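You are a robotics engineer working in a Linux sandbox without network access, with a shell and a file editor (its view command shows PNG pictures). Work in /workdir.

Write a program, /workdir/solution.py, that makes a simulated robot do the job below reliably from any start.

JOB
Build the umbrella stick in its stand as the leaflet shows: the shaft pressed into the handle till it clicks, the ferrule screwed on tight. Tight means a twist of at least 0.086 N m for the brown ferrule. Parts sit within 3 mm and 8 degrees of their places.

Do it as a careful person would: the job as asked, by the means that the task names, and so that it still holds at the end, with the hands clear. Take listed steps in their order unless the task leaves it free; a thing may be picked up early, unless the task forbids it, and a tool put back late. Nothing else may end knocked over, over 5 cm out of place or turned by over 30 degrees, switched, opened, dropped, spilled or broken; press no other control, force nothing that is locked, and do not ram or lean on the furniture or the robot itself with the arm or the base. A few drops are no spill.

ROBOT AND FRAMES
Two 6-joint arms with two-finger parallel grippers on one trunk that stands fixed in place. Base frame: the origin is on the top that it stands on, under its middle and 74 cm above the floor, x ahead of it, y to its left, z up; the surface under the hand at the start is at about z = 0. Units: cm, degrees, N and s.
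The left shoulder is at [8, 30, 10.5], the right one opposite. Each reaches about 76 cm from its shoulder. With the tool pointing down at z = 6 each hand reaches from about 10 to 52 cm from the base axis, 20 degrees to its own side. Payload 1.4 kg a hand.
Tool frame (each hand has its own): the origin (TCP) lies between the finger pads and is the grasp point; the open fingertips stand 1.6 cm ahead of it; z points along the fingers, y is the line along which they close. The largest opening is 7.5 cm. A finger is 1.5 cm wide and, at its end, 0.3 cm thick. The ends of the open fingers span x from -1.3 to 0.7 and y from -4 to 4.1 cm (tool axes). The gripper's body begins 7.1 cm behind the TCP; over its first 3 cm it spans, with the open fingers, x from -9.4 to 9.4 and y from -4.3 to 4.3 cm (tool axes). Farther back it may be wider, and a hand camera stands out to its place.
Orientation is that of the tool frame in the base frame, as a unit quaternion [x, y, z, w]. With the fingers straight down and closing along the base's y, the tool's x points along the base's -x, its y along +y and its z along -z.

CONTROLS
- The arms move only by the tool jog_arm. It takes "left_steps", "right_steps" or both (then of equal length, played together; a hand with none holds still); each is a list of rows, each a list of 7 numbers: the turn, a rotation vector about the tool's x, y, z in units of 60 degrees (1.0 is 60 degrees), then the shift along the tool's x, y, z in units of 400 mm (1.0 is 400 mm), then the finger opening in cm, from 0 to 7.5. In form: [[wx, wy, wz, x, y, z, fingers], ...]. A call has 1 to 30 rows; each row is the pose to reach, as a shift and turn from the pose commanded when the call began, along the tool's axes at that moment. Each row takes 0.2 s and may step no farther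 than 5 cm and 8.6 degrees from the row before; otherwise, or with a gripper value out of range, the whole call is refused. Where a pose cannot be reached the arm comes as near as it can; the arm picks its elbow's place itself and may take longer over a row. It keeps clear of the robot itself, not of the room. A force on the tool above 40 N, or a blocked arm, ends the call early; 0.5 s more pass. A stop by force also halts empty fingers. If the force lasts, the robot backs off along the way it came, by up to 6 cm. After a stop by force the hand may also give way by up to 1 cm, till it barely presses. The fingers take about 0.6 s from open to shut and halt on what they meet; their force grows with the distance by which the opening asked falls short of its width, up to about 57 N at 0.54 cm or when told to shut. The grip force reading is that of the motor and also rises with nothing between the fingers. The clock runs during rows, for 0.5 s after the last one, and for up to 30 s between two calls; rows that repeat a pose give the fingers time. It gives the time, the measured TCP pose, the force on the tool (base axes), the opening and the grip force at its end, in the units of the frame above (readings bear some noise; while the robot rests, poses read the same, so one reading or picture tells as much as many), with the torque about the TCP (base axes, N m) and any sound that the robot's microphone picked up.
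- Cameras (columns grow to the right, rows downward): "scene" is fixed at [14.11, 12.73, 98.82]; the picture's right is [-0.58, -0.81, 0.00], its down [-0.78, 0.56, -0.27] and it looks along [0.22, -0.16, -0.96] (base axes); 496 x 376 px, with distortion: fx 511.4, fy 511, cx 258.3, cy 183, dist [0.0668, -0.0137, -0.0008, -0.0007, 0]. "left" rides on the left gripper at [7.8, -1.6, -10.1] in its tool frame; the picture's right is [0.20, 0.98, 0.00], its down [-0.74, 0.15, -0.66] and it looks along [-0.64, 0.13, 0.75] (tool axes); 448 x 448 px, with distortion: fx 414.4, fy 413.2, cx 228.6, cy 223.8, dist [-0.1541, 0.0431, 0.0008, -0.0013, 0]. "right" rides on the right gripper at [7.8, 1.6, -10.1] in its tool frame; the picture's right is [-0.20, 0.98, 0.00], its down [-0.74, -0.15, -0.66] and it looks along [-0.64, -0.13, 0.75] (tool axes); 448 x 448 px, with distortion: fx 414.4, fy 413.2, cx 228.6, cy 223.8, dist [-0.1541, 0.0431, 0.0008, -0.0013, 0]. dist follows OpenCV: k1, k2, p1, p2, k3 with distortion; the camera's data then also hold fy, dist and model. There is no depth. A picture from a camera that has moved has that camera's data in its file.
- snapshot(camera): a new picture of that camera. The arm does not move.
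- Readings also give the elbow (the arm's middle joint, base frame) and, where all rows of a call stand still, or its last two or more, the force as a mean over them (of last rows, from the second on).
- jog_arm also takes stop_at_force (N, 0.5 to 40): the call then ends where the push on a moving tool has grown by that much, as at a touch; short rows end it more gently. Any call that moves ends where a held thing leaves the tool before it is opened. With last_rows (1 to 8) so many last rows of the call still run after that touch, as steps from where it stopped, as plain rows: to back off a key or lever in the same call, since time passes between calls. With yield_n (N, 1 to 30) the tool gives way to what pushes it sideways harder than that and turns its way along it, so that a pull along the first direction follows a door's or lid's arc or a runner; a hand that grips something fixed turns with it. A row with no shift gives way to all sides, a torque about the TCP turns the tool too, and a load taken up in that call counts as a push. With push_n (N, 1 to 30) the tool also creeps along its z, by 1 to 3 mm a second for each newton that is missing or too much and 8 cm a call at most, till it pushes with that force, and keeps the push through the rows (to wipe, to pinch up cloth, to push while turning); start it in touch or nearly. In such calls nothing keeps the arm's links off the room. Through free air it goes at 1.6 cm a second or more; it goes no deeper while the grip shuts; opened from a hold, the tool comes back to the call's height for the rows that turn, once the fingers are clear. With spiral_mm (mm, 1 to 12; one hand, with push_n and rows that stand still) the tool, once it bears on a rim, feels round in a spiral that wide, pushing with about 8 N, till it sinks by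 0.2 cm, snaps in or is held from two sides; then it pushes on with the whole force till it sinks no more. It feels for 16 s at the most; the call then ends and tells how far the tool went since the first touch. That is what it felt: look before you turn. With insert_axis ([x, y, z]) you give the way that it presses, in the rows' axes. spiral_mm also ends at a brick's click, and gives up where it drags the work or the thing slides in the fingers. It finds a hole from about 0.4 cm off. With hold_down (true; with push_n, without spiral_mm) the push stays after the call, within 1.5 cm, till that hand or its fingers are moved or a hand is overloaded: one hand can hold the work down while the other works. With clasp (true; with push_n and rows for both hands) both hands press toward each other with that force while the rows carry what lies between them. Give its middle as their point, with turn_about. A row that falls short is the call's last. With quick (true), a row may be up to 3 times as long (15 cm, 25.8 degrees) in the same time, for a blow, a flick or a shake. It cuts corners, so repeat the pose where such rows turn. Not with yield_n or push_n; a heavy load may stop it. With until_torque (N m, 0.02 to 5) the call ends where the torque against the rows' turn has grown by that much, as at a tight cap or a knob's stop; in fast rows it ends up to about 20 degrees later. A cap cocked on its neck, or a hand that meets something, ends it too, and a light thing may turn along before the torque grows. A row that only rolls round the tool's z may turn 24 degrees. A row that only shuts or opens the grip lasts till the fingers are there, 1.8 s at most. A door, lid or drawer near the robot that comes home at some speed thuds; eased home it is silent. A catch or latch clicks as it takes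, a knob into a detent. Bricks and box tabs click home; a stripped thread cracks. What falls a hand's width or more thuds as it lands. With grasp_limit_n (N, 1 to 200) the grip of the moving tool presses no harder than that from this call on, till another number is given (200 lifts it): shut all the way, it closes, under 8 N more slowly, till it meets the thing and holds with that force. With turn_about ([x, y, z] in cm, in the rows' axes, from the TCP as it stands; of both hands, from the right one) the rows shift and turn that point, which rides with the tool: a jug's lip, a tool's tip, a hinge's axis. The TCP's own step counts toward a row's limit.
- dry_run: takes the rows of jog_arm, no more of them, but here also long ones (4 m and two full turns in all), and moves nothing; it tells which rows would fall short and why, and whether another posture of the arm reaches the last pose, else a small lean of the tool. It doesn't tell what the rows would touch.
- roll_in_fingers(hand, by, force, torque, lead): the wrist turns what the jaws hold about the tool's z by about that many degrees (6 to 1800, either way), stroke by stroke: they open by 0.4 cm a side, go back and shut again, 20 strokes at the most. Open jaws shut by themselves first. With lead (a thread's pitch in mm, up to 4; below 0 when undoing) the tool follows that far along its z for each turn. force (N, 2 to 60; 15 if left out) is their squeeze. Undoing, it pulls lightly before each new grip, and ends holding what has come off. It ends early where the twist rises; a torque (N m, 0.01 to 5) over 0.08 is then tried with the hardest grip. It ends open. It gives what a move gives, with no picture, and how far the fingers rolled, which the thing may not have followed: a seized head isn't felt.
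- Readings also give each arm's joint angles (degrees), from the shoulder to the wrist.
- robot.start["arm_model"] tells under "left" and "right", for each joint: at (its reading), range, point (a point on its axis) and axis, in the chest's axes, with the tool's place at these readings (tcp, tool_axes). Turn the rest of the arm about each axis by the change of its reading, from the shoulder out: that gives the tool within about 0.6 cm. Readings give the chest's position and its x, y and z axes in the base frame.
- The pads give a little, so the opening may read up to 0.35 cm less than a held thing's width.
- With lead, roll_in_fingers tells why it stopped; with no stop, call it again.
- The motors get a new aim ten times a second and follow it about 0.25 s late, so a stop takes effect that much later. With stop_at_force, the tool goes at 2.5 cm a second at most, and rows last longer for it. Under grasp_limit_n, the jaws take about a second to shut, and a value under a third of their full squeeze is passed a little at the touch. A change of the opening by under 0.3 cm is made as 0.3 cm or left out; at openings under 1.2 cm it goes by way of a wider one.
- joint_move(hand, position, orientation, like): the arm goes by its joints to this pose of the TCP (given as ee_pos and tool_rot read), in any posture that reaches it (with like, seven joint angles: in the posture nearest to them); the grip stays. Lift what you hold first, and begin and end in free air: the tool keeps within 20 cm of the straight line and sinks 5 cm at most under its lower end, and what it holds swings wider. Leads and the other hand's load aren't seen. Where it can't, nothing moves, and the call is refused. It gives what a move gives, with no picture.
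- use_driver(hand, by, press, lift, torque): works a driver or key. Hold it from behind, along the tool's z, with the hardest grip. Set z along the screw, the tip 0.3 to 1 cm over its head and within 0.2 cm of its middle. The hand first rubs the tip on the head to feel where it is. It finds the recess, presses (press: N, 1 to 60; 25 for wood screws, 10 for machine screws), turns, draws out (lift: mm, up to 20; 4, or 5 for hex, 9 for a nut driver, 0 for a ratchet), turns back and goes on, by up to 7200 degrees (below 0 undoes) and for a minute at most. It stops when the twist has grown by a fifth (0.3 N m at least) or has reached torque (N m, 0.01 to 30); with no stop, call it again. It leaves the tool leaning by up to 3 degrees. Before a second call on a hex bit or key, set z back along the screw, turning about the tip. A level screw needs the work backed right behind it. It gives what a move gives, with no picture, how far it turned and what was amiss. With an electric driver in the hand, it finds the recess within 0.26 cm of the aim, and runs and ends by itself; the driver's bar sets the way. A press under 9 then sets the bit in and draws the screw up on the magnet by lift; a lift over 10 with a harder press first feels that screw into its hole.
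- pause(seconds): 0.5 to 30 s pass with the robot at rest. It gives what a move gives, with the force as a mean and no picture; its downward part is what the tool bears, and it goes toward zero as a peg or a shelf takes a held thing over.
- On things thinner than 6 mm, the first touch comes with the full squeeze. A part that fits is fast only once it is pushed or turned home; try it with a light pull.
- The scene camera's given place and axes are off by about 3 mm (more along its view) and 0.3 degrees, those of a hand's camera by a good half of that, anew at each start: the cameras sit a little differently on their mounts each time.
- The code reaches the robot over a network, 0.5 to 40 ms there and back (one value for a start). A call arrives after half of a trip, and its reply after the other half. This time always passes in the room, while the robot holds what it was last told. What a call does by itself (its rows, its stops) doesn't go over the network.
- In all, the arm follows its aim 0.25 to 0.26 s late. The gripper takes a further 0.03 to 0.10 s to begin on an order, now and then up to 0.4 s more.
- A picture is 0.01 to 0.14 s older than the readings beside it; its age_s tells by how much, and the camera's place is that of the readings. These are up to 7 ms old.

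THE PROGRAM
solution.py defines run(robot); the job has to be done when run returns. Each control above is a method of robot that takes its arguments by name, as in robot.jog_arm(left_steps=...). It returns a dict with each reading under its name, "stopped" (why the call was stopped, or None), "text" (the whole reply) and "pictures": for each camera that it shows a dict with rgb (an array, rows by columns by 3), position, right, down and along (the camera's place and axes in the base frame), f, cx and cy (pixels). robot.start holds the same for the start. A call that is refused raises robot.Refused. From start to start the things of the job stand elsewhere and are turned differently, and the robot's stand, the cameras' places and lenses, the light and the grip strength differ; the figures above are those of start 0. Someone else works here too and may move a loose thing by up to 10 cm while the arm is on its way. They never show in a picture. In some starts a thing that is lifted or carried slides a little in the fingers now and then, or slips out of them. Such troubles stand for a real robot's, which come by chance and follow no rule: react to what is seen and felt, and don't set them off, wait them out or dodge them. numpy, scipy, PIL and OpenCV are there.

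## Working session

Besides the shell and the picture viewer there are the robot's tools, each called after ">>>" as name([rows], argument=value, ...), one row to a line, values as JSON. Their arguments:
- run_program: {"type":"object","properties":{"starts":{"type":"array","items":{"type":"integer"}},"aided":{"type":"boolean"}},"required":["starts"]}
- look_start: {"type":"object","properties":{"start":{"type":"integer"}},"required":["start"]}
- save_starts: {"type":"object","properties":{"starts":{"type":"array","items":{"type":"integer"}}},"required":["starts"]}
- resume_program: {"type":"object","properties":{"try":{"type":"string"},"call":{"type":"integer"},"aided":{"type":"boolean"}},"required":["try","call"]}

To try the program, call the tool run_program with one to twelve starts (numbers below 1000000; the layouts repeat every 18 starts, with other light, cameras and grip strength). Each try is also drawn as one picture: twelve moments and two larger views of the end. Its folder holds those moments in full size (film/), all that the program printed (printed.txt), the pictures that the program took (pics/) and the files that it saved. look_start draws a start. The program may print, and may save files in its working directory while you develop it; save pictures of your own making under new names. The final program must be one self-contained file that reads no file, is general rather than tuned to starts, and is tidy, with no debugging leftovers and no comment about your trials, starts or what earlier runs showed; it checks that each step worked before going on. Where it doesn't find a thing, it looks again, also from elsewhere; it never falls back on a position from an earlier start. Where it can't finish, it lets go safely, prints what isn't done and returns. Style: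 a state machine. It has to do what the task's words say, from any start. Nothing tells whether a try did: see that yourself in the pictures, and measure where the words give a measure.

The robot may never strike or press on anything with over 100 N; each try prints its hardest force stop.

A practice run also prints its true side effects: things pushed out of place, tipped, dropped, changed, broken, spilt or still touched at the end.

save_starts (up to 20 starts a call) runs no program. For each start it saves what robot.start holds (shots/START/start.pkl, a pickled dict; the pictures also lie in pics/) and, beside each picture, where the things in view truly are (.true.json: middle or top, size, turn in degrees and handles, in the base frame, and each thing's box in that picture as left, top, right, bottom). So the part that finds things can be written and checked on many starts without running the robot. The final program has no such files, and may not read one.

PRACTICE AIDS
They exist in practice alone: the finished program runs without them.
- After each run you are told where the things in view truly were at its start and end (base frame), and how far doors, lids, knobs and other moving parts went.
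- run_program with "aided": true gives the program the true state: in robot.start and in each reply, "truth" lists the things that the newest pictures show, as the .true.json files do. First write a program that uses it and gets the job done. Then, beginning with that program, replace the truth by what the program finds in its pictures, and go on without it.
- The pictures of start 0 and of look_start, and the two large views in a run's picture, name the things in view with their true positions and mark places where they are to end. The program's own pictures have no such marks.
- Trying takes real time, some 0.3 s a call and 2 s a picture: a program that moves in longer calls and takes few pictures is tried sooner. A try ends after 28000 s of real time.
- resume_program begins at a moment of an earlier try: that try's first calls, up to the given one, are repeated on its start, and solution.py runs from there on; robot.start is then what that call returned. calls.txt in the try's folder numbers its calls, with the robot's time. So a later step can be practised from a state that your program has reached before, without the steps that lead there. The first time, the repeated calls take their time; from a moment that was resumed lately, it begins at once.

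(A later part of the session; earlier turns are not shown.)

>>> run_program(starts=[305,308,309,310,311,312,313,314,315,316,317], aided=true)

```text
start 305: the program ran to its end; ended at 1184 s after 727 calls; force stops 0; side effects: none; picture: runs/027_start305/film.png
truly, at the start (base frame, cm): square blue handle middle [36.2, 19.3, 3.7], turned 145.0 degrees; yellow tip cup middle [13.7, 2.8, 0.9], turned 21.0 degrees; buffer spring middle [40.0, 3.5, 1.3], turned 92.0 degrees; slim runner middle [16.4, -15.2, 2.2], turned 137.0 degrees; white stop sleeve middle [15.3, -5.1, 1.1], turned -13.0 degrees; top notch middle [26.0, 8.2, 1.5], turned -129.0 degrees; green felt washer middle [37.0, -5.0, 2.1], turned -81.0 degrees; red rosette middle [28.2, 27.2, 2.1], turned -105.0 degrees; silver top cap middle [25.0, -12.9, 2.3], turned -81.0 degrees; short shaft middle [40.8, 23.9, 9.7], turned -105.0 degrees; brown ferrule middle [40.9, 11.3, 1.9], turned 162.0 degrees; red upper shell middle [35.8, -31.0, 1.8], turned -90.0 degrees; teal upper shell middle [35.8, -25.5, 1.8], turned -90.0 degrees; yellow upper shell middle [35.8, -36.5, 1.8], turned -90.0 degrees; peg board middle [33.7, 22.6, 2.0], turned -105.0 degrees; shell board middle [30.0, -31.0, 0.5], turned -90.0 degrees
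truly, at the end (base frame, cm): square blue handle middle [30.0, 4.5, 3.6], turned -176.0 degrees; yellow tip cup middle [30.0, 4.5, 7.3], turned -5.0 degrees; buffer spring middle [30.0, 4.5, 8.0], turned 100.0 degrees; slim runner middle [30.0, 4.5, 11.5], turned 167.0 degrees; white stop sleeve middle [30.0, 4.5, 14.8], turned 15.0 degrees; red rosette middle [30.0, 4.5, 19.0], turned -131.0 degrees; silver top cap middle [30.0, 4.5, 19.6], turned -77.0 degrees; brown ferrule middle [30.0, 4.5, 21.9], turned 120.0 degrees; red lower shell middle [24.6, -36.5, 1.7], turned -90.0 degrees; teal lower shell middle [24.6, -31.0, 1.7], turned -90.0 degrees; yellow upper shell middle [35.8, -36.5, 1.8], turned -90.0 degrees; shell board middle [30.0, -31.0, 0.5], turned -90.0 degrees; red upper shell middle [35.8, -31.0, 1.8], turned -90.0 degrees; yellow lower shell middle [24.6, -25.5, 1.7], turned -90.0 degrees; teal upper shell middle [35.8, -25.5, 1.8], turned -90.0 degrees; peg board middle [33.7, 22.5, 2.0], turned -105.0 degrees
Ferrule: twist 0.15 N m.
The umbrella stick is built.

start 308: the program ran to its end; ended at 1196 s after 738 calls; force stops 0; side effects: none; picture: runs/027_start308/film.png
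truly, at the start (base frame, cm): square blue handle middle [43.3, 13.5, 2.8], turned -150.0 degrees; yellow tip cup middle [46.5, 2.2, 0.9], turned 35.0 degrees; buffer spring middle [45.9, 8.2, 1.3], turned 180.0 degrees; slim runner middle [22.1, -11.7, 2.2], turned 56.0 degrees; white stop sleeve middle [50.0, -20.1, 1.1], turned 60.0 degrees; top notch middle [20.3, 15.9, 1.6], turned 35.0 degrees; green felt washer middle [41.5, -7.5, 2.1], turned -90.0 degrees; red rosette middle [20.9, 22.2, 2.1], turned -96.0 degrees; silver top cap middle [28.5, -13.5, 2.3], turned -90.0 degrees; short shaft middle [33.9, 20.9, 9.7], turned -96.0 degrees; brown ferrule middle [21.9, 4.5, 1.9], turned -13.0 degrees; red upper shell middle [40.8, -31.0, 1.8], turned -90.0 degrees; teal upper shell middle [40.8, -25.5, 1.8], turned -90.0 degrees; yellow upper shell middle [40.8, -36.5, 1.8], turned -90.0 degrees; shell board middle [35.0, -31.0, 0.5], turned -90.0 degrees; teal lower shell middle [29.6, -31.0, 1.7], turned -90.0 degrees
truly, at the end (base frame, cm): square blue handle middle [35.0, 4.5, 3.6], turned -86.0 degrees; yellow tip cup middle [35.0, 4.5, 7.3], turned 46.0 degrees; slim runner middle [35.0, 4.5, 11.5], turned 81.0 degrees; red rosette middle [35.0, 4.5, 19.0], turned -140.0 degrees; silver top cap middle [35.0, 4.5, 19.6], turned -87.0 degrees; brown ferrule middle [35.0, 4.5, 21.9], turned -64.0 degrees; red lower shell middle [29.6, -36.5, 1.7], turned -90.0 degrees; teal lower shell middle [29.6, -31.0, 1.7], turned -90.0 degrees; yellow upper shell middle [40.8, -36.5, 1.8], turned -90.0 degrees; shell board middle [35.0, -31.0, 0.5], turned -90.0 degrees; yellow lower shell middle [29.6, -25.5, 1.7], turned -90.0 degrees; red upper shell middle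 [40.8, -31.0, 1.8], turned -90.0 degrees; teal upper shell middle [40.8, -25.5, 1.8], turned -90.0 degrees; peg board middle [27.1, 18.5, 2.0], turned -96.0 degrees; button board middle [35.0, -74.0, 1.0], turned -90.0 degrees; peg board middle [34.9, -10.5, 1.1], turned -90.0 degrees
Ferrule: twist 0.14 N m.
The umbrella stick is built.

start 309: the program ran to its end; ended at 1346 s after 821 calls; force stops 0; side effects: none; picture: runs/027_start309/film.png
truly, at the start (base frame, cm): square blue handle middle [44.7, 22.8, 2.8], turned -80.0 degrees; yellow tip cup middle [22.8, -11.6, 1.8], turned 158.0 degrees; buffer spring middle [29.5, 23.6, 1.3], turned 160.0 degrees; slim runner middle [16.5, 4.9, 2.2], turned -10.0 degrees; white stop sleeve middle [45.0, 0.2, 1.1], turned 134.0 degrees; top notch middle [31.3, 29.2, 0.7], turned -32.0 degrees; green felt washer middle [31.7, -11.6, 2.1], turned -81.0 degrees; red rosette middle [23.3, 15.5, 2.1], turned -91.0 degrees; silver top cap middle [19.8, -19.6, 2.3], turned -81.0 degrees; short shaft middle [36.3, 15.3, 9.7], turned -91.0 degrees; brown ferrule middle [42.9, 8.7, 1.9], turned 47.0 degrees; teal upper shell middle [35.8, -30.5, 1.8], turned -90.0 degrees; red upper shell middle [35.8, -36.0, 1.8], turned -90.0 degrees; yellow upper shell middle [35.8, -41.5, 1.8], turned -90.0 degrees; shell board middle [30.0, -36.0, 0.5], turned -90.0 degrees; yellow lower shell middle [24.6, -30.5, 1.7], turned -90.0 degrees
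truly, at the end (base frame, cm): square blue handle middle [30.0, -0.5, 3.6], turned -175.0 degrees; yellow tip cup middle [30.0, -0.5, 7.3], turned 174.0 degrees; buffer spring middle [30.0, -0.5, 8.0], turned 162.0 degrees; slim runner middle [30.0, -0.5, 11.5], turned -22.0 degrees; white stop sleeve middle [30.0, -0.5, 14.8], turned 130.0 degrees; top notch middle [30.0, -0.5, 18.0], turned -92.0 degrees; green felt washer middle [30.0, -0.5, 18.8], turned -93.0 degrees; red rosette middle [30.0, -0.5, 19.0], turned -129.0 degrees; silver top cap middle [30.0, -0.5, 19.6], turned -85.0 degrees; short shaft middle [30.0, -0.5, 12.6], turned -81.0 degrees; brown ferrule middle [30.0, -0.5, 21.9], turned -35.0 degrees; red lower shell middle [24.6, -41.5, 1.7], turned -90.0 degrees; teal lower shell middle [24.6, -36.0, 1.7], turned -90.0 degrees; yellow upper shell middle [35.8, -41.5, 1.8], turned -90.0 degrees; shell board middle [30.0, -36.0, 0.5], turned -90.0 degrees; yellow lower shell middle [24.6, -30.5, 1.7], turned -90.0 degrees
Sleeve: it is no longer where it was.
Ferrule: twist 0.25 N m.
The umbrella stick is built.

start 310: the program ran to its end; ended at 1178 s after 735 calls; force stops 0; side effects: none; picture: runs/027_start310/film.png
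truly, at the start (base frame, cm): square blue handle middle [49.2, -15.2, 2.8], turned -52.0 degrees; yellow tip cup middle [46.3, 6.6, 0.9], turned -35.0 degrees; buffer spring middle [13.3, 16.7, 1.3], turned 123.0 degrees; slim runner middle [35.9, 0.6, 3.0], turned 163.0 degrees; white stop sleeve middle [10.8, -3.2, 1.1], turned 64.0 degrees; top notch middle [20.3, 2.0, 0.7], turned -49.0 degrees; green felt washer middle [41.5, -7.5, 2.1], turned -90.0 degrees; red rosette middle [34.7, 25.3, 2.1], turned -94.0 degrees; silver top cap middle [28.5, -13.5, 2.3], turned -90.0 degrees; short shaft middle [47.6, 24.3, 9.7], turned -94.0 degrees; brown ferrule middle [28.1, 9.2, 1.9], turned -43.0 degrees; red upper shell middle [40.8, -31.0, 1.8], turned -90.0 degrees; teal upper shell middle [40.8, -25.5, 1.8], turned -90.0 degrees; peg board middle [40.9, 21.8, 2.0], turned -94.0 degrees; yellow upper shell middle [40.8, -36.5, 1.8], turned -90.0 degrees; shell board middle [35.0, -31.0, 0.5], turned -90.0 degrees
truly, at the end (base frame, cm): square blue handle middle [35.0, 4.5, 3.6], turned 4.0 degrees; yellow tip cup middle [35.0, 4.5, 7.3], turned -48.0 degrees; buffer spring middle [35.0, 4.5, 8.0], turned 97.0 degrees; slim runner middle [35.0, 4.6, 11.5], turned 121.0 degrees; white stop sleeve middle [35.0, 4.5, 14.8], turned 110.0 degrees; red rosette middle [35.1, 4.5, 19.0], turned -108.0 degrees; silver top cap middle [35.1, 4.5, 19.6], turned -87.0 degrees; brown ferrule middle [35.0, 4.5, 21.9], turned -88.0 degrees; red lower shell middle [29.6, -36.5, 1.7], turned -90.0 degrees; teal lower shell middle [29.6, -31.0, 1.7], turned -90.0 degrees; yellow upper shell middle [40.8, -36.5, 1.8], turned -90.0 degrees; shell board middle [35.0, -31.0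, 0.5], turned -90.0 degrees; yellow lower shell middle [29.6, -25.5, 1.7], turned -90.0 degrees; red upper shell middle [40.8, -31.0, 1.8], turned -90.0 degrees; teal upper shell middle [40.8, -25.5, 1.8], turned -90.0 degrees; peg board middle [41.0, 21.8, 2.0], turned -94.0 degrees
Ferrule: twist 0.15 N m.
The umbrella stick is built.

start 311: the program ran to its end; ended at 1374 s after 852 calls; force stops 0; side effects: none; picture: runs/027_start311/film.png
truly, at the start (base frame, cm): square blue handle middle [42.8, 33.5, 2.8], turned -49.0 degrees; yellow tip cup middle [10.0, -4.1, 0.9], turned -59.0 degrees; buffer spring middle [24.2, 32.9, 1.3], turned 67.0 degrees; slim runner middle [27.2, 0.6, 2.2], turned 7.0 degrees; white stop sleeve middle [20.1, -2.8, 1.1], turned 55.0 degrees; top notch middle [22.9, 6.3, 0.7], turned 108.0 degrees; green felt washer middle [41.5, -7.5, 2.1], turned -90.0 degrees; red rosette middle [24.0, 22.2, 2.1], turned -95.0 degrees; silver top cap middle [28.5, -13.5, 2.3], turned -90.0 degrees; short shaft middle [37.0, 21.2, 9.7], turned -95.0 degrees; brown ferrule middle [43.4, -19.6, 1.9], turned -27.0 degrees; red upper shell middle [40.8, -31.0, 1.8], turned -90.0 degrees; teal upper shell middle [40.8, -25.5, 1.8], turned -90.0 degrees; yellow upper shell middle [40.8, -36.5, 1.8], turned -90.0 degrees; shell board middle [35.0, -31.0, 0.5], turned -90.0 degrees; yellow lower shell middle [29.6, -25.5, 1.7], turned -90.0 degrees
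truly, at the end (base frame, cm): square blue handle middle [35.0, 4.5, 3.6], turned -86.0 degrees; yellow tip cup middle [35.0, 4.5, 7.3], turned -120.0 degrees; buffer spring middle [35.0, 4.5, 8.0], turned -15.0 degrees; slim runner middle [35.0, 4.4, 11.5], turned 3.0 degrees; white stop sleeve middle [35.0, 4.4, 14.8], turned 78.0 degrees; red rosette middle [35.0, 4.5, 19.0], turned -135.0 degrees; silver top cap middle [35.0, 4.5, 19.6], turned -87.0 degrees; brown ferrule middle [35.0, 4.5, 21.9], turned -16.0 degrees; red lower shell middle [29.6, -36.5, 1.7], turned -90.0 degrees; teal lower shell middle [29.6, -31.0, 1.7], turned -90.0 degrees; yellow upper shell middle [40.8, -36.5, 1.8], turned -90.0 degrees; shell board middle [35.0, -31.0, 0.5], turned -90.0 degrees; yellow lower shell middle [29.6, -25.5, 1.7], turned -90.0 degrees; red upper shell middle [40.8, -31.0, 1.8], turned -90.0 degrees; teal upper shell middle [40.8, -25.5, 1.8], turned -90.0 degrees; peg board middle [29.6, 18.9, 2.0], turned -93.0 degrees
Ferrule: it is no longer where it was.
Ferrule: it is no longer where it was.
Ferrule: twist 0.15 N m.
The umbrella stick is built.

start 312: the program ran to its end; ended at 1228 s after 786 calls; force stops 0; side effects: none; picture: runs/027_start312/film.png
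truly, at the start (base frame, cm): square blue handle middle [41.8, -1.0, 2.8], turned 168.0 degrees; yellow tip cup middle [48.0, 3.3, 0.9], turned -74.0 degrees; slim runner middle [49.1, -16.7, 2.2], turned -132.0 degrees; white stop sleeve middle [27.5, -8.9, 1.1], turned 2.0 degrees; top notch middle [23.5, -4.6, 0.7], turned -107.0 degrees; green felt washer middle [37.8, -14.7, 2.1], turned -86.0 degrees; red rosette middle [31.4, 19.4, 2.1], turned -94.0 degrees; silver top cap middle [25.2, -21.5, 2.3], turned -86.0 degrees; short shaft middle [44.3, 18.5, 9.7], turned -94.0 degrees; brown ferrule middle [49.4, -2.3, 1.9], turned -173.0 degrees; teal upper shell middle [40.8, -30.5, 1.8], turned -90.0 degrees; red upper shell middle [40.8, -36.0, 1.8], turned -90.0 degrees; shell board middle [35.0, -36.0, 0.5], turned -90.0 degrees; yellow lower shell middle [29.6, -30.5, 1.7], turned -90.0 degrees; yellow upper shell middle [40.8, -41.5, 1.8], turned -90.0 degrees; teal lower shell middle [29.6, -36.0, 1.7], turned -90.0 degrees
truly, at the end (base frame, cm): square blue handle middle [35.0, -0.5, 3.6], turned 95.0 degrees; yellow tip cup middle [35.0, -0.5, 7.3], turned -80.0 degrees; slim runner middle [35.0, -0.5, 11.5], turned -99.0 degrees; white stop sleeve middle [35.0, -0.5, 14.8], turned 23.0 degrees; top notch middle [35.0, -0.5, 18.0], turned -89.0 degrees; green felt washer middle [35.0, -0.5, 18.8], turned -81.0 degrees; red rosette middle [35.0, -0.5, 19.0], turned -120.0 degrees; silver top cap middle [35.0, -0.5, 19.6], turned -67.0 degrees; short shaft middle [35.0, -0.5, 12.6], turned -86.0 degrees; brown ferrule middle [35.0, -0.5, 21.9], turned 152.0 degrees; red lower shell middle [29.6, -41.5, 1.7], turned -90.0 degrees; teal lower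 shell middle [29.6, -36.0, 1.7], turned -90.0 degrees; yellow lower shell middle [29.6, -30.5, 1.7], turned -90.0 degrees; shell board middle [35.0, -36.0, 0.5], turned -90.0 degrees; yellow upper shell middle [40.8, -41.5, 1.8], turned -90.0 degrees; red upper shell middle [40.8, -36.0, 1.8], turned -90.0 degrees
Ferrule: twist 0.15 N m.
The umbrella stick is built.

start 313: the program ran to its end; ended at 1288 s after 783 calls; force stops 0; side effects: none; picture: runs/027_start313/film.png
truly, at the start (base frame, cm): square blue handle middle [34.9, 15.6, 2.4], turned 165.0 degrees; yellow tip cup middle [22.7, -8.1, 1.8], turned -160.0 degrees; buffer spring middle [20.9, 8.4, 1.3], turned 108.0 degrees; slim runner middle [49.2, -19.3, 2.2], turned -174.0 degrees; white stop sleeve middle [45.0, 3.2, 1.1], turned 115.0 degrees; top notch middle [29.9, 7.5, 0.8], turned 171.0 degrees; green felt washer middle [32.5, -7.0, 2.1], turned -78.0 degrees; red rosette middle [28.4, 26.7, 2.1], turned -106.0 degrees; silver top cap middle [21.0, -15.6, 2.3], turned -78.0 degrees; short shaft middle [40.9, 23.2, 9.7], turned -106.0 degrees; brown ferrule middle [40.9, -6.5, 1.9], turned 28.0 degrees; red upper shell middle [40.8, -31.0, 1.8], turned -90.0 degrees; teal upper shell middle [40.8, -25.5, 1.8], turned -90.0 degrees; yellow upper shell middle [40.8, -36.5, 1.8], turned -90.0 degrees; shell board middle [35.0, -31.0, 0.5], turned -90.0 degrees; teal lower shell middle [29.6, -31.0, 1.7], turned -90.0 degrees
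truly, at the end (base frame, cm): square blue handle middle [35.0, 4.5, 3.6], turned -176.0 degrees; yellow tip cup middle [35.0, 4.5, 7.3], turned -161.0 degrees; slim runner middle [35.0, 4.5, 11.5], turned -138.0 degrees; white stop sleeve middle [35.0, 4.5, 14.8], turned 142.0 degrees; red rosette middle [35.0, 4.5, 19.0], turned -135.0 degrees; silver top cap middle [35.0, 4.5, 19.6], turned -68.0 degrees; brown ferrule middle [35.0, 4.5, 21.9], turned 7.0 degrees; red lower shell middle [29.6, -36.5, 1.7], turned -90.0 degrees; teal lower shell middle [29.6, -31.0, 1.7], turned -90.0 degrees; yellow upper shell middle [40.8, -36.5, 1.8], turned -90.0 degrees; shell board middle [35.0, -31.0, 0.5], turned -90.0 degrees; yellow lower shell middle [29.6, -25.5, 1.7], turned -90.0 degrees; red upper shell middle [40.8, -31.0, 1.8], turned -90.0 degrees; teal upper shell middle [40.8, -25.5, 1.8], turned -90.0 degrees; peg board middle [33.7, 22.0, 2.0], turned -106.0 degrees; peg board middle [26.6, -11.4, 1.1], turned -78.0 degrees
Ferrule: twist 0.16 N m.
The umbrella stick is built.

start 314: the program ran to its end; ended at 1255 s after 792 calls; force stops 0; side effects: none; picture: runs/027_start314/film.png
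truly, at the start (base frame, cm): square blue handle middle [39.0, 30.1, 2.8], turned -107.0 degrees; yellow tip cup middle [19.1, -3.0, 0.9], turned -143.0 degrees; buffer spring middle [12.6, 14.6, 1.3], turned -178.0 degrees; slim runner middle [47.5, 19.8, 2.2], turned -7.0 degrees; white stop sleeve middle [19.5, 12.8, 1.1], turned -67.0 degrees; top notch middle [46.7, 6.6, 0.7], turned -157.0 degrees; green felt washer middle [44.8, -9.1, 2.1], turned -90.0 degrees; red rosette middle [27.2, 22.0, 2.1], turned -92.0 degrees; silver top cap middle [31.8, -15.0, 2.3], turned -90.0 degrees; short shaft middle [40.2, 21.5, 9.7], turned -92.0 degrees; brown ferrule middle [37.6, -0.2, 2.7], turned -45.0 degrees; red upper shell middle [40.8, -31.0, 1.8], turned -90.0 degrees; teal upper shell middle [40.8, -25.5, 1.8], turned -90.0 degrees; yellow upper shell middle [40.8, -36.5, 1.8], turned -90.0 degrees; shell board middle [35.0, -31.0, 0.5], turned -90.0 degrees; teal lower shell middle [29.6, -31.0, 1.7], turned -90.0 degrees
truly, at the end (base frame, cm): square blue handle middle [35.0, 4.5, 3.6], turned -86.0 degrees; yellow tip cup middle [35.0, 4.5, 7.3], turned -111.0 degrees; slim runner middle [35.0, 4.5, 11.5], turned -41.0 degrees; white stop sleeve middle [35.0, 4.5, 14.8], turned -87.0 degrees; red rosette middle [35.0, 4.5, 19.0], turned -111.0 degrees; silver top cap middle [35.0, 4.5, 19.6], turned -77.0 degrees; brown ferrule middle [35.0, 4.5, 21.9], turned -127.0 degrees; red lower shell middle [29.6, -36.5, 1.7], turned -90.0 degrees; teal lower shell middle [29.6, -31.0, 1.7], turned -90.0 degrees; yellow upper shell middle [40.8, -36.5, 1.8], turned -90.0 degrees; shell board middle [35.0, -31.0, 0.5], turned -90.0 degrees; yellow lower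 shell middle [29.6, -25.5, 1.7], turned -90.0 degrees; red upper shell middle [40.8, -31.0, 1.8], turned -90.0 degrees; teal upper shell middle [40.8, -25.5, 1.8], turned -90.0 degrees; peg board middle [33.5, 18.7, 2.0], turned -92.0 degrees; button board middle [35.0, -74.0, 1.0], turned -90.0 degrees
Notch: it is no longer where it was.
Ferrule: twist 0.15 N m.
The umbrella stick is built.

start 315: the program ran to its end; ended at 1344 s after 854 calls; force stops 0; side effects: none; picture: runs/027_start315/film.png
truly, at the start (base frame, cm): square blue handle middle [17.4, 22.0, 2.8], turned -167.0 degrees; yellow tip cup middle [47.6, 1.8, 0.9], turned -166.0 degrees; buffer spring middle [32.0, 28.1, 1.3], turned 66.0 degrees; slim runner middle [49.4, 16.3, 2.2], turned 121.0 degrees; white stop sleeve middle [14.1, -9.8, 1.1], turned 141.0 degrees; top notch middle [20.8, 5.9, 0.7], turned 78.0 degrees; green felt washer middle [38.8, -11.3, 2.1], turned -80.0 degrees; red rosette middle [29.2, 20.3, 2.1], turned -92.0 degrees; silver top cap middle [27.1, -19.6, 2.3], turned -80.0 degrees; short shaft middle [42.2, 19.7, 9.7], turned -92.0 degrees; brown ferrule middle [27.3, -0.9, 1.9], turned 160.0 degrees; teal upper shell middle [40.8, -30.5, 1.8], turned -90.0 degrees; red upper shell middle [40.8, -36.0, 1.8], turned -90.0 degrees; shell board middle [35.0, -36.0, 0.5], turned -90.0 degrees; yellow lower shell middle [29.6, -30.5, 1.7], turned -90.0 degrees; yellow upper shell middle [40.8, -41.5, 1.8], turned -90.0 degrees
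truly, at the end (base frame, cm): square blue handle middle [35.0, -0.5, 3.6], turned 95.0 degrees; yellow tip cup middle [35.0, -0.5, 7.3], turned -175.0 degrees; slim runner middle [35.0, -0.5, 11.5], turned 99.0 degrees; white stop sleeve middle [35.0, -0.5, 14.8], turned 170.0 degrees; top notch middle [35.0, -0.5, 18.0], turned 51.0 degrees; green felt washer middle [35.0, -0.5, 18.8], turned -87.0 degrees; red rosette middle [35.0, -0.5, 19.0], turned -131.0 degrees; silver top cap middle [35.0, -0.5, 19.6], turned -70.0 degrees; short shaft middle [35.0, -0.5, 12.6], turned -94.0 degrees; brown ferrule middle [35.0, -0.5, 21.9], turned 138.0 degrees; red lower shell middle [29.6, -41.5, 1.7], turned -90.0 degrees; teal lower shell middle [29.6, -36.0, 1.7], turned -90.0 degrees; yellow lower shell middle [29.6, -30.5, 1.7], turned -90.0 degrees; shell board middle [35.0, -36.0, 0.5], turned -90.0 degrees; yellow upper shell middle [40.8, -41.5, 1.8], turned -90.0 degrees; red upper shell middle [40.8, -36.0, 1.8], turned -90.0 degrees
Ferrule: twist 0.17 N m.
The umbrella stick is built.

start 316: the program ran to its end; ended at 1261 s after 758 calls; force stops 0; side effects: none; picture: runs/027_start316/film.png
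truly, at the start (base frame, cm): square blue handle middle [44.1, -0.1, 2.8], turned -101.0 degrees; yellow tip cup middle [28.5, 9.0, 0.9], turned -2.0 degrees; buffer spring middle [23.1, 6.1, 1.3], turned -90.0 degrees; slim runner middle [49.8, -3.5, 2.2], turned 135.0 degrees; white stop sleeve middle [30.1, -4.2, 1.1], turned 124.0 degrees; top notch middle [10.2, 13.4, 0.7], turned 154.0 degrees; green felt washer middle [36.1, -8.0, 2.1], turned -89.0 degrees; red rosette middle [29.8, 22.9, 2.1], turned -80.0 degrees; silver top cap middle [23.2, -14.3, 2.3], turned -89.0 degrees; short shaft middle [42.6, 25.1, 9.7], turned -80.0 degrees; brown ferrule middle [42.9, 4.6, 1.9], turned 40.0 degrees; red upper shell middle [40.8, -31.0, 1.8], turned -90.0 degrees; teal upper shell middle [40.8, -25.5, 1.8], turned -90.0 degrees; yellow upper shell middle [40.8, -36.5, 1.8], turned -90.0 degrees; shell board middle [35.0, -31.0, 0.5], turned -90.0 degrees; teal lower shell middle [29.6, -31.0, 1.7], turned -90.0 degrees
truly, at the end (base frame, cm): square blue handle middle [35.0, 4.5, 3.6], turned -86.0 degrees; yellow tip cup middle [35.0, 4.5, 7.3], turned -19.0 degrees; slim runner middle [35.0, 4.4, 11.5], turned 158.0 degrees; red rosette middle [35.0, 4.5, 19.0], turned -114.0 degrees; silver top cap middle [35.0, 4.5, 19.6], turned -82.0 degrees; brown ferrule middle [35.0, 4.5, 21.9], turned -33.0 degrees; red lower shell middle [29.6, -36.5, 1.7], turned -90.0 degrees; teal lower shell middle [29.6, -31.0, 1.7], turned -90.0 degrees; yellow upper shell middle [40.8, -36.5, 1.8], turned -90.0 degrees; shell board middle [35.0, -31.0, 0.5], turned -90.0 degrees; yellow lower shell middle [29.6, -25.5, 1.7], turned -90.0 degrees; red upper shell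 middle [40.8, -31.0, 1.8], turned -90.0 degrees; teal upper shell middle [40.8, -25.5, 1.8], turned -90.0 degrees; peg board middle [36.7, 21.1, 2.0], turned -80.0 degrees; button board middle [35.0, -74.0, 1.0], turned -90.0 degrees; peg board middle [29.6, -11.2, 1.1], turned -89.0 degrees
Cup: it is no longer where it was.
Ferrule: twist 0.24 N m.
The umbrella stick is built.

start 317: the program ran to its end; ended at 413 s after 161 calls; force stops 0; side effects: none; picture: runs/027_start317/film.png
truly, at the start (base frame, cm): square blue handle middle [15.2, 24.4, 2.8], turned 146.0 degrees; yellow tip cup middle [17.9, 6.7, 0.9], turned 61.0 degrees; buffer spring middle [27.9, 14.7, 2.2], turned 17.0 degrees; slim runner middle [29.6, -3.7, 3.0], turned 5.0 degrees; white stop sleeve middle [43.3, -9.5, 1.1], turned -71.0 degrees; top notch middle [32.2, 7.2, 0.7], turned -130.0 degrees; green felt washer middle [34.5, -15.9, 2.1], turned -100.0 degrees; red rosette middle [23.7, 20.5, 2.1], turned -87.0 degrees; silver top cap middle [20.6, -19.7, 2.3], turned -100.0 degrees; short shaft middle [36.7, 21.1, 9.7], turned -87.0 degrees; brown ferrule middle [40.4, -4.5, 1.9], turned 33.0 degrees; teal upper shell middle [35.8, -30.5, 1.8], turned -90.0 degrees; red upper shell middle [35.8, -36.0, 1.8], turned -90.0 degrees; yellow upper shell middle [35.8, -41.5, 1.8], turned -90.0 degrees; shell board middle [30.0, -36.0, 0.5], turned -90.0 degrees; peg board middle [30.3, 17.8, 2.0], turned -87.0 degrees
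truly, at the end (base frame, cm): square blue handle middle [15.1, 31.8, 2.8], turned 146.0 degrees; yellow tip cup middle [17.9, 6.7, 0.9], turned 61.0 degrees; buffer spring middle [27.9, 14.7, 2.2], turned 17.0 degrees; slim runner middle [29.6, -3.7, 3.0], turned 5.0 degrees; white stop sleeve middle [43.3, -9.5, 1.1], turned -71.0 degrees; top notch middle [32.2, 7.2, 0.7], turned -130.0 degrees; green felt washer middle [34.5, -15.9, 2.1], turned -100.0 degrees; red rosette middle [23.7, 20.5, 2.1], turned -87.0 degrees; silver top cap middle [20.6, -19.7, 2.3], turned -100.0 degrees; short shaft middle [36.7, 21.1, 9.7], turned -87.0 degrees; brown ferrule middle [40.4, -4.5, 1.9], turned 33.0 degrees; red lower shell middle [24.6, -41.5, 1.7], turned -90.0 degrees; teal lower shell middle [24.6, -36.0, 1.7], turned -90.0 degrees; yellow upper shell middle [35.8, -41.5, 1.8], turned -90.0 degrees; shell board middle [30.0, -36.0, 0.5], turned -90.0 degrees; yellow lower shell middle [24.6, -30.5, 1.7], turned -90.0 degrees
Handle: it is no longer where it was.
Handle: there is no free way for the arm.
Handle: no hand can get at it.
Handle: no hand can get at it.
Handle: no hand can get at it.
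Handle: no hand can get at it.
Handle: no hand can get at it.
Handle: no hand can get at it.
Not done: the handle is not on the stick; the shaft is not on the stick; the cup is not on the stick; the spring is not on the stick; the runner is not on the stick; the sleeve is not on the stick; the notch is not on the stick; the washer is not on the stick; the rosette is not on the stick; the cap is not on the stick; the ferrule is not on the stick.
```

```bash
cd /workdir; ls; wc -l src/*.py solution.py
```

```text
dev
pics
runs
shots
solution.py
src
start0
v
   242 src/a_base.py
   132 src/b_shapes.py
   364 src/c_motion.py
   102 src/d_calib.py
   139 src/e_fit.py
   312 src/f_find.py
   381 src/g_bench.py
   182 src/h_plan.py
   571 src/i_job.py
    68 src/y_debug.py
  2493 solution.py
  4986 total
```

```bash
cd /workdir; cat src/h_plan.py
```

```text
# ------------------------------------------------------------------------------ planning grasps

TIP = np.array([0.15, 0.0, 1.6])        # the middle of the fingers' end edge, in the tool frame
SOCKET_RIM, HANDLE_TOP, SHAFT_STEP, SHAFT_TIP = 3.25, 6.4, 17.3, 21.33      # heights in the stand

# In the leaflet's order: height of the fingertips on the part, its width there, the squeeze (N), the height of its seat.
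Part = collections.namedtuple("Part", "grip width squeeze seat")
PARTS = {"handle": Part(3.6, 3.0, 25, 0.8), "shaft": Part(4.8, 0.77, 200, 3.83), "cup": Part(0.8, 3.8, 8, 6.42),
         "spring": Part(1.8, 1.2, 8, 6.7), "runner": Part(3.2, 2.26, 9, 9.3), "sleeve": Part(1.35, 1.36, 10, 13.7),
         "notch": Part(0.65, 2.36, 12, 17.32), "washer": Part(-0.25, 2.8, 7, 18.62), "rosette": Part(-0.25, 3.72, 7, 18.92),
         "cap": Part(-0.25, 3.2, 8, 19.22), "ferrule": Part(1.2, 1.6, 12, 20.03)}
LIFT = collections.defaultdict(lambda: 5.0, shaft=9.0)       # how far a part is lifted before it is carried off
HOVER = collections.defaultdict(lambda: 2.2, shaft=4.5)      # how high it arrives over what it goes into or onto
MOUTHS = collections.defaultdict(lambda: SHAFT_TIP, handle=SOCKET_RIM, shaft=HANDLE_TOP)
REVERSIBLE = ("spring", "sleeve", "washer", "rosette")
Grasp = collections.namedtuple("Grasp", "arm hold opening rise approach")


def hold_on(name, azimuth, lean, depth=0.0, flat=False):
    """A tool pose in a part's own frame. A disc that lies flat is taken with the fingertips' lower corners."""
    rotation = leaning(azimuth, lean)
    beyond, height = 0.7 if name == "shaft" else 0.25, PARTS[name].grip
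    if flat:
        beyond, height = 0.55 * np.cos(rad(lean)) - 0.12, 0.55 * np.sin(rad(lean)) + 0.1
    return pose(spin(2, azimuth) @ (beyond, 0, height) - rotation @ (TIP - depth * UP), rotation)


def release_pose(held, place):
    """The tool pose that sets a held part at a place, or a little higher if the fingertips would meet the table."""
    tool = place @ inverse(held.place)
    return moved(tool, UP * max(0.0, 0.45 - carry(tool, [TIP - (0.6, 0, 0), TIP + (0.6, 0, 0)])[:, 2].min()))


def lean_of(tool):
    """The fingers' lean from straight down, below zero when the camera's side is up."""
    return deg(np.arctan2(-tool[2, 0], -tool[2, 2]))


def azimuth_of(tool):
    return heading(np.cross(tool[:3, 1], UP))


def backward(tool):
    """The shift that draws open fingers away from round the stick."""
    return -5 * unit(np.cross(tool[:3, 1], UP)) + 0.5 * UP


def squared_up(thing):
    """Turns a part's frame within its symmetry, so that its y axis is as level as can be and it points upward."""
    place = thing.place
    if thing.name in REVERSIBLE and place[2, 2] < -0.3:
        place = place @ pose(2 * thing.shape.middle, spin(0, 180))
    yaw = heading(place[2, :2]) if place[2, 2] < 0.995 else 0.0
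    return place @ pose(rotation=spin(2, 90 * round(yaw / 90) if thing.name == "handle" else yaw))


class Planner:
    """Chooses how to take a part so that it can be brought to its place."""

    def __init__(self, rig, bench):
        self.rig, self.bench = rig, bench

    def reaches(self, arm, tools, opening, skip=(), margin=2.5):
        """The arm's gaps at some tool poses with the other arm parked, or None if one is out of reach."""
        motors = [arm.chain.motors(tool, margin) for tool in tools]
        if any(q is None for q in motors):
            return None
        partner = self.bench.parked(self.rig.other(arm))
        return np.min(self.rig.gaps(arm, np.array(motors), skip, opening, False, partner), 0)

    def stance(self, arm, name, hold, caution=1.0):
        """The part's upright pose over the stand, at height zero, in which an arm brings it to its seat best."""
        stand, seat = self.bench.things["stand"].place, PARTS[name].seat
        heights = seat if name in ("handle", "shaft") else max(seat, 10.0), MOUTHS[name] + HOVER[name]
        radial = heading(stand[:3, 3] - arm.chain.base) - azimuth_of(hold)
        yaws = radial + np.array([0, 12, -12, 25, -25, 40, -40, 55, -55])
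        if name == "handle":
            yaws = sorted(heading(stand[:3, 0]) + np.arange(4) * 90, key=lambda yaw: abs(wrap(yaw - radial)))[:2]
        for yaw in yaws:
            place = pose(stand[:3, 3], spin(2, yaw))
            gaps = self.reaches(arm, [moved(place, UP * z) @ hold for z in heights], PARTS[name].width + 1,
                                ("stick", "later", "stand", name), 4 * caution)
            if gaps is not None and gaps.min() > 0.8 * caution:
                return place
        return None

    def holds(self, thing, direct):
        """Ways to take a part, each with a cost: direct ones suit its way onto the stick, the others only lift it."""
        name, place = thing.name, squared_up(thing)
        lying, flat = bool(place[2, 2] < 0.5), self.bench.lies_flat(thing)
        frames = [place] + [place @ pose(2 * thing.shape.middle, spin(0, 180))] * (lying and name in REVERSIBLE)
        azimuths = range(0, 360, 90 if name == "handle" or lying else 12)
        if lying:
            leans = {60: 0, 56: 0.3, 64: 0.6, 72: 1.2, 80: 1.8, 90: 2.4} if direct else {56: 0, 90: 1, -90: 1, 75: 1.3, -75: 1.3, 105: 1.3, -105: 1.3}
        elif direct:
            leans = {57: 0, 60: 0.5, 54: 0.5} if name == "shaft" else {38: flat, 32: 0.6, 44: 0.6 + flat}
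        else:
            leans = {15: 0, 0: 0.5, 30: 0.3, -15: 1}
        depths = (0.3, 0, -0.2) if lying else (0,) if flat else (0, -0.25)
        for frame, azimuth, lean, depth in itertools.product(frames, azimuths, leans, depths):
            hold = hold_on(name, azimuth, lean, depth, flat)
            tool = frame @ hold
            if -36 < lean_of(tool) < 62 and abs(tool[2, 1]) < 0.3:
                yield leans[lean] + 4 * abs(tool[2, 1]) - 3 * depth, frame, hold

    def grasp(self, thing, direct=True):
        """The best grasp of a part, or None. Sets the part's frame to suit."""
        name, options = thing.name, []
        self.bench.mind_clutter(middle_of(thing))
        for (cost, frame, hold), arm in itertools.product(self.holds(thing, direct), self.rig.arms):
            q = arm.chain.motors(frame @ hold, 4.0)
            if q is not None:
                options.append((cost + (q[5] / 70) ** 2 + 8 / arm.chain.room(q), arm, frame, hold))
        skip = [name] + ["holder"] * (name == "shaft") + ["stick"] * self.bench.is_mounted(thing) + ["later"] * (name == "handle")
        sunk = self.bench.support(name, middle_of(thing)) - carry(thing.place, thing.shape.points)[:, 2].min()
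        best, fits = None, {}
        for cost, arm, frame, hold in sorted(options, key=lambda option: option[0]):
            if best is not None and cost > best[0]:
                break
            tool = moved(frame @ hold, UP * max(sunk, 0.0))
            rise = -5.5 * tool[:3, 2] + UP if name == "shaft" and frame[2, 2] > 0.5 else 4.5 * UP - 2 * tool[:3, 2]
            for spare in (1.7, 1.0):
                opening = PARTS[name].width + spare
                tools = [moved(tool, rise * share) for share in (0, 0.18, 0.55, 1)] + [moved(tool, LIFT[name] * UP)]
                gaps = self.reaches(arm, tools, opening, skip)
                if gaps is None or gaps.min() < 0.1:
                    continue
                key = arm.hand, round(lean_of(hold))
                if direct and key not in fits:
                    fits[key] = self.stance(arm, name, hold) is not None
                total = cost + 5 * max(0, 1.0 - gaps[1:].min()) + 6 * max(0, 0.25 - gaps[0]) + 1.7 - spare
                if fits.get(key, True) and (best is None or total < best[0]):
                    roomy = self.reaches(arm, tools[2:4], OPEN, skip).min() > 0.3
                    best = total, frame, Grasp(arm, hold, opening, rise, OPEN if roomy else opening)
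        if best is None:
            return None
        thing.place = best[1]
        return best[2]

    def will_be_free(self, thing):
        """Whether a hand will get at a part when the stick stands."""
        self.rig.obstacles["later"] = [prism(self.bench.things["stand"].place, radius=2.0, top=SHAFT_TIP)]
        try:
            return self.grasp(thing.at(thing.place)) is not None
        finally:
            del self.rig.obstacles["later"]

    def free_spots(self):
        """Places on the bare table with room all round, the roomiest first."""
        grid = np.mgrid[14:49:2, -24:33:2, 0:1].reshape(3, -1).T.astype(float)
        grid = grid[self.bench.open_table(grid, 5.0)]
        others = [p for key, group in self.rig.obstacles.items() if key != "clutter" for p in group]
        others += [prism(pose(cell), radius=1.3, top=3) for cell in self.bench.clutter]
        room = np.minimum(prism_distance(grid, others).min(1), norm(grid - self.bench.things["stand"].place[:3, 3], axis=1) - 7)
        spots = []
        for k in np.argsort(0.05 * norm(grid - (30, 0, 0), axis=1) - np.minimum(room, 6)):
            if room[k] > 2.5 and all(norm(grid[k] - spot) > 3 for spot in spots):
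                spots.append(grid[k])
        return spots[:12]

    def resting_place(self, arm):
        """Where to put the held part down, upright if it can be done, so that it can be taken for mounting."""
        held, fallback, upright = arm.load, None, lean_of(inverse(arm.load.place))
        leans = [lean for lean in (upright, upright - 90 * np.sign(upright)) if -37 < lean < 62]
        for lean, spot in itertools.product(leans, self.free_spots()):
            self.bench.mind_clutter(spot)
            for swerve in sorted(range(-165, 181, 45 if lean == upright else 15), key=abs):
                rotation = leaning(heading(spot - arm.chain.base) + swerve, lean) @ held.place[:3, :3]
                centre = spot - UP * ((held.shape.points - held.shape.middle) @ rotation[2]).min()
                place = pose(centre - rotation @ held.shape.middle, rotation)
                tool = release_pose(held, place)
                gaps = self.reaches(arm, [tool, moved(tool, 6 * UP)], PARTS[held.name].width + 1.4)
                if gaps is not None and gaps.min() > 0.1:
                    fallback = place if fallback is None else fallback
                    if all(self.will_be_free(Thing(held.name, moved(place, rotation=spin(2, error), about=centre)))
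                           for error in (0, -9, 9)):
                        return place
        if fallback is None:
            raise Trouble("there is no room to put it down")
        return fallback
```

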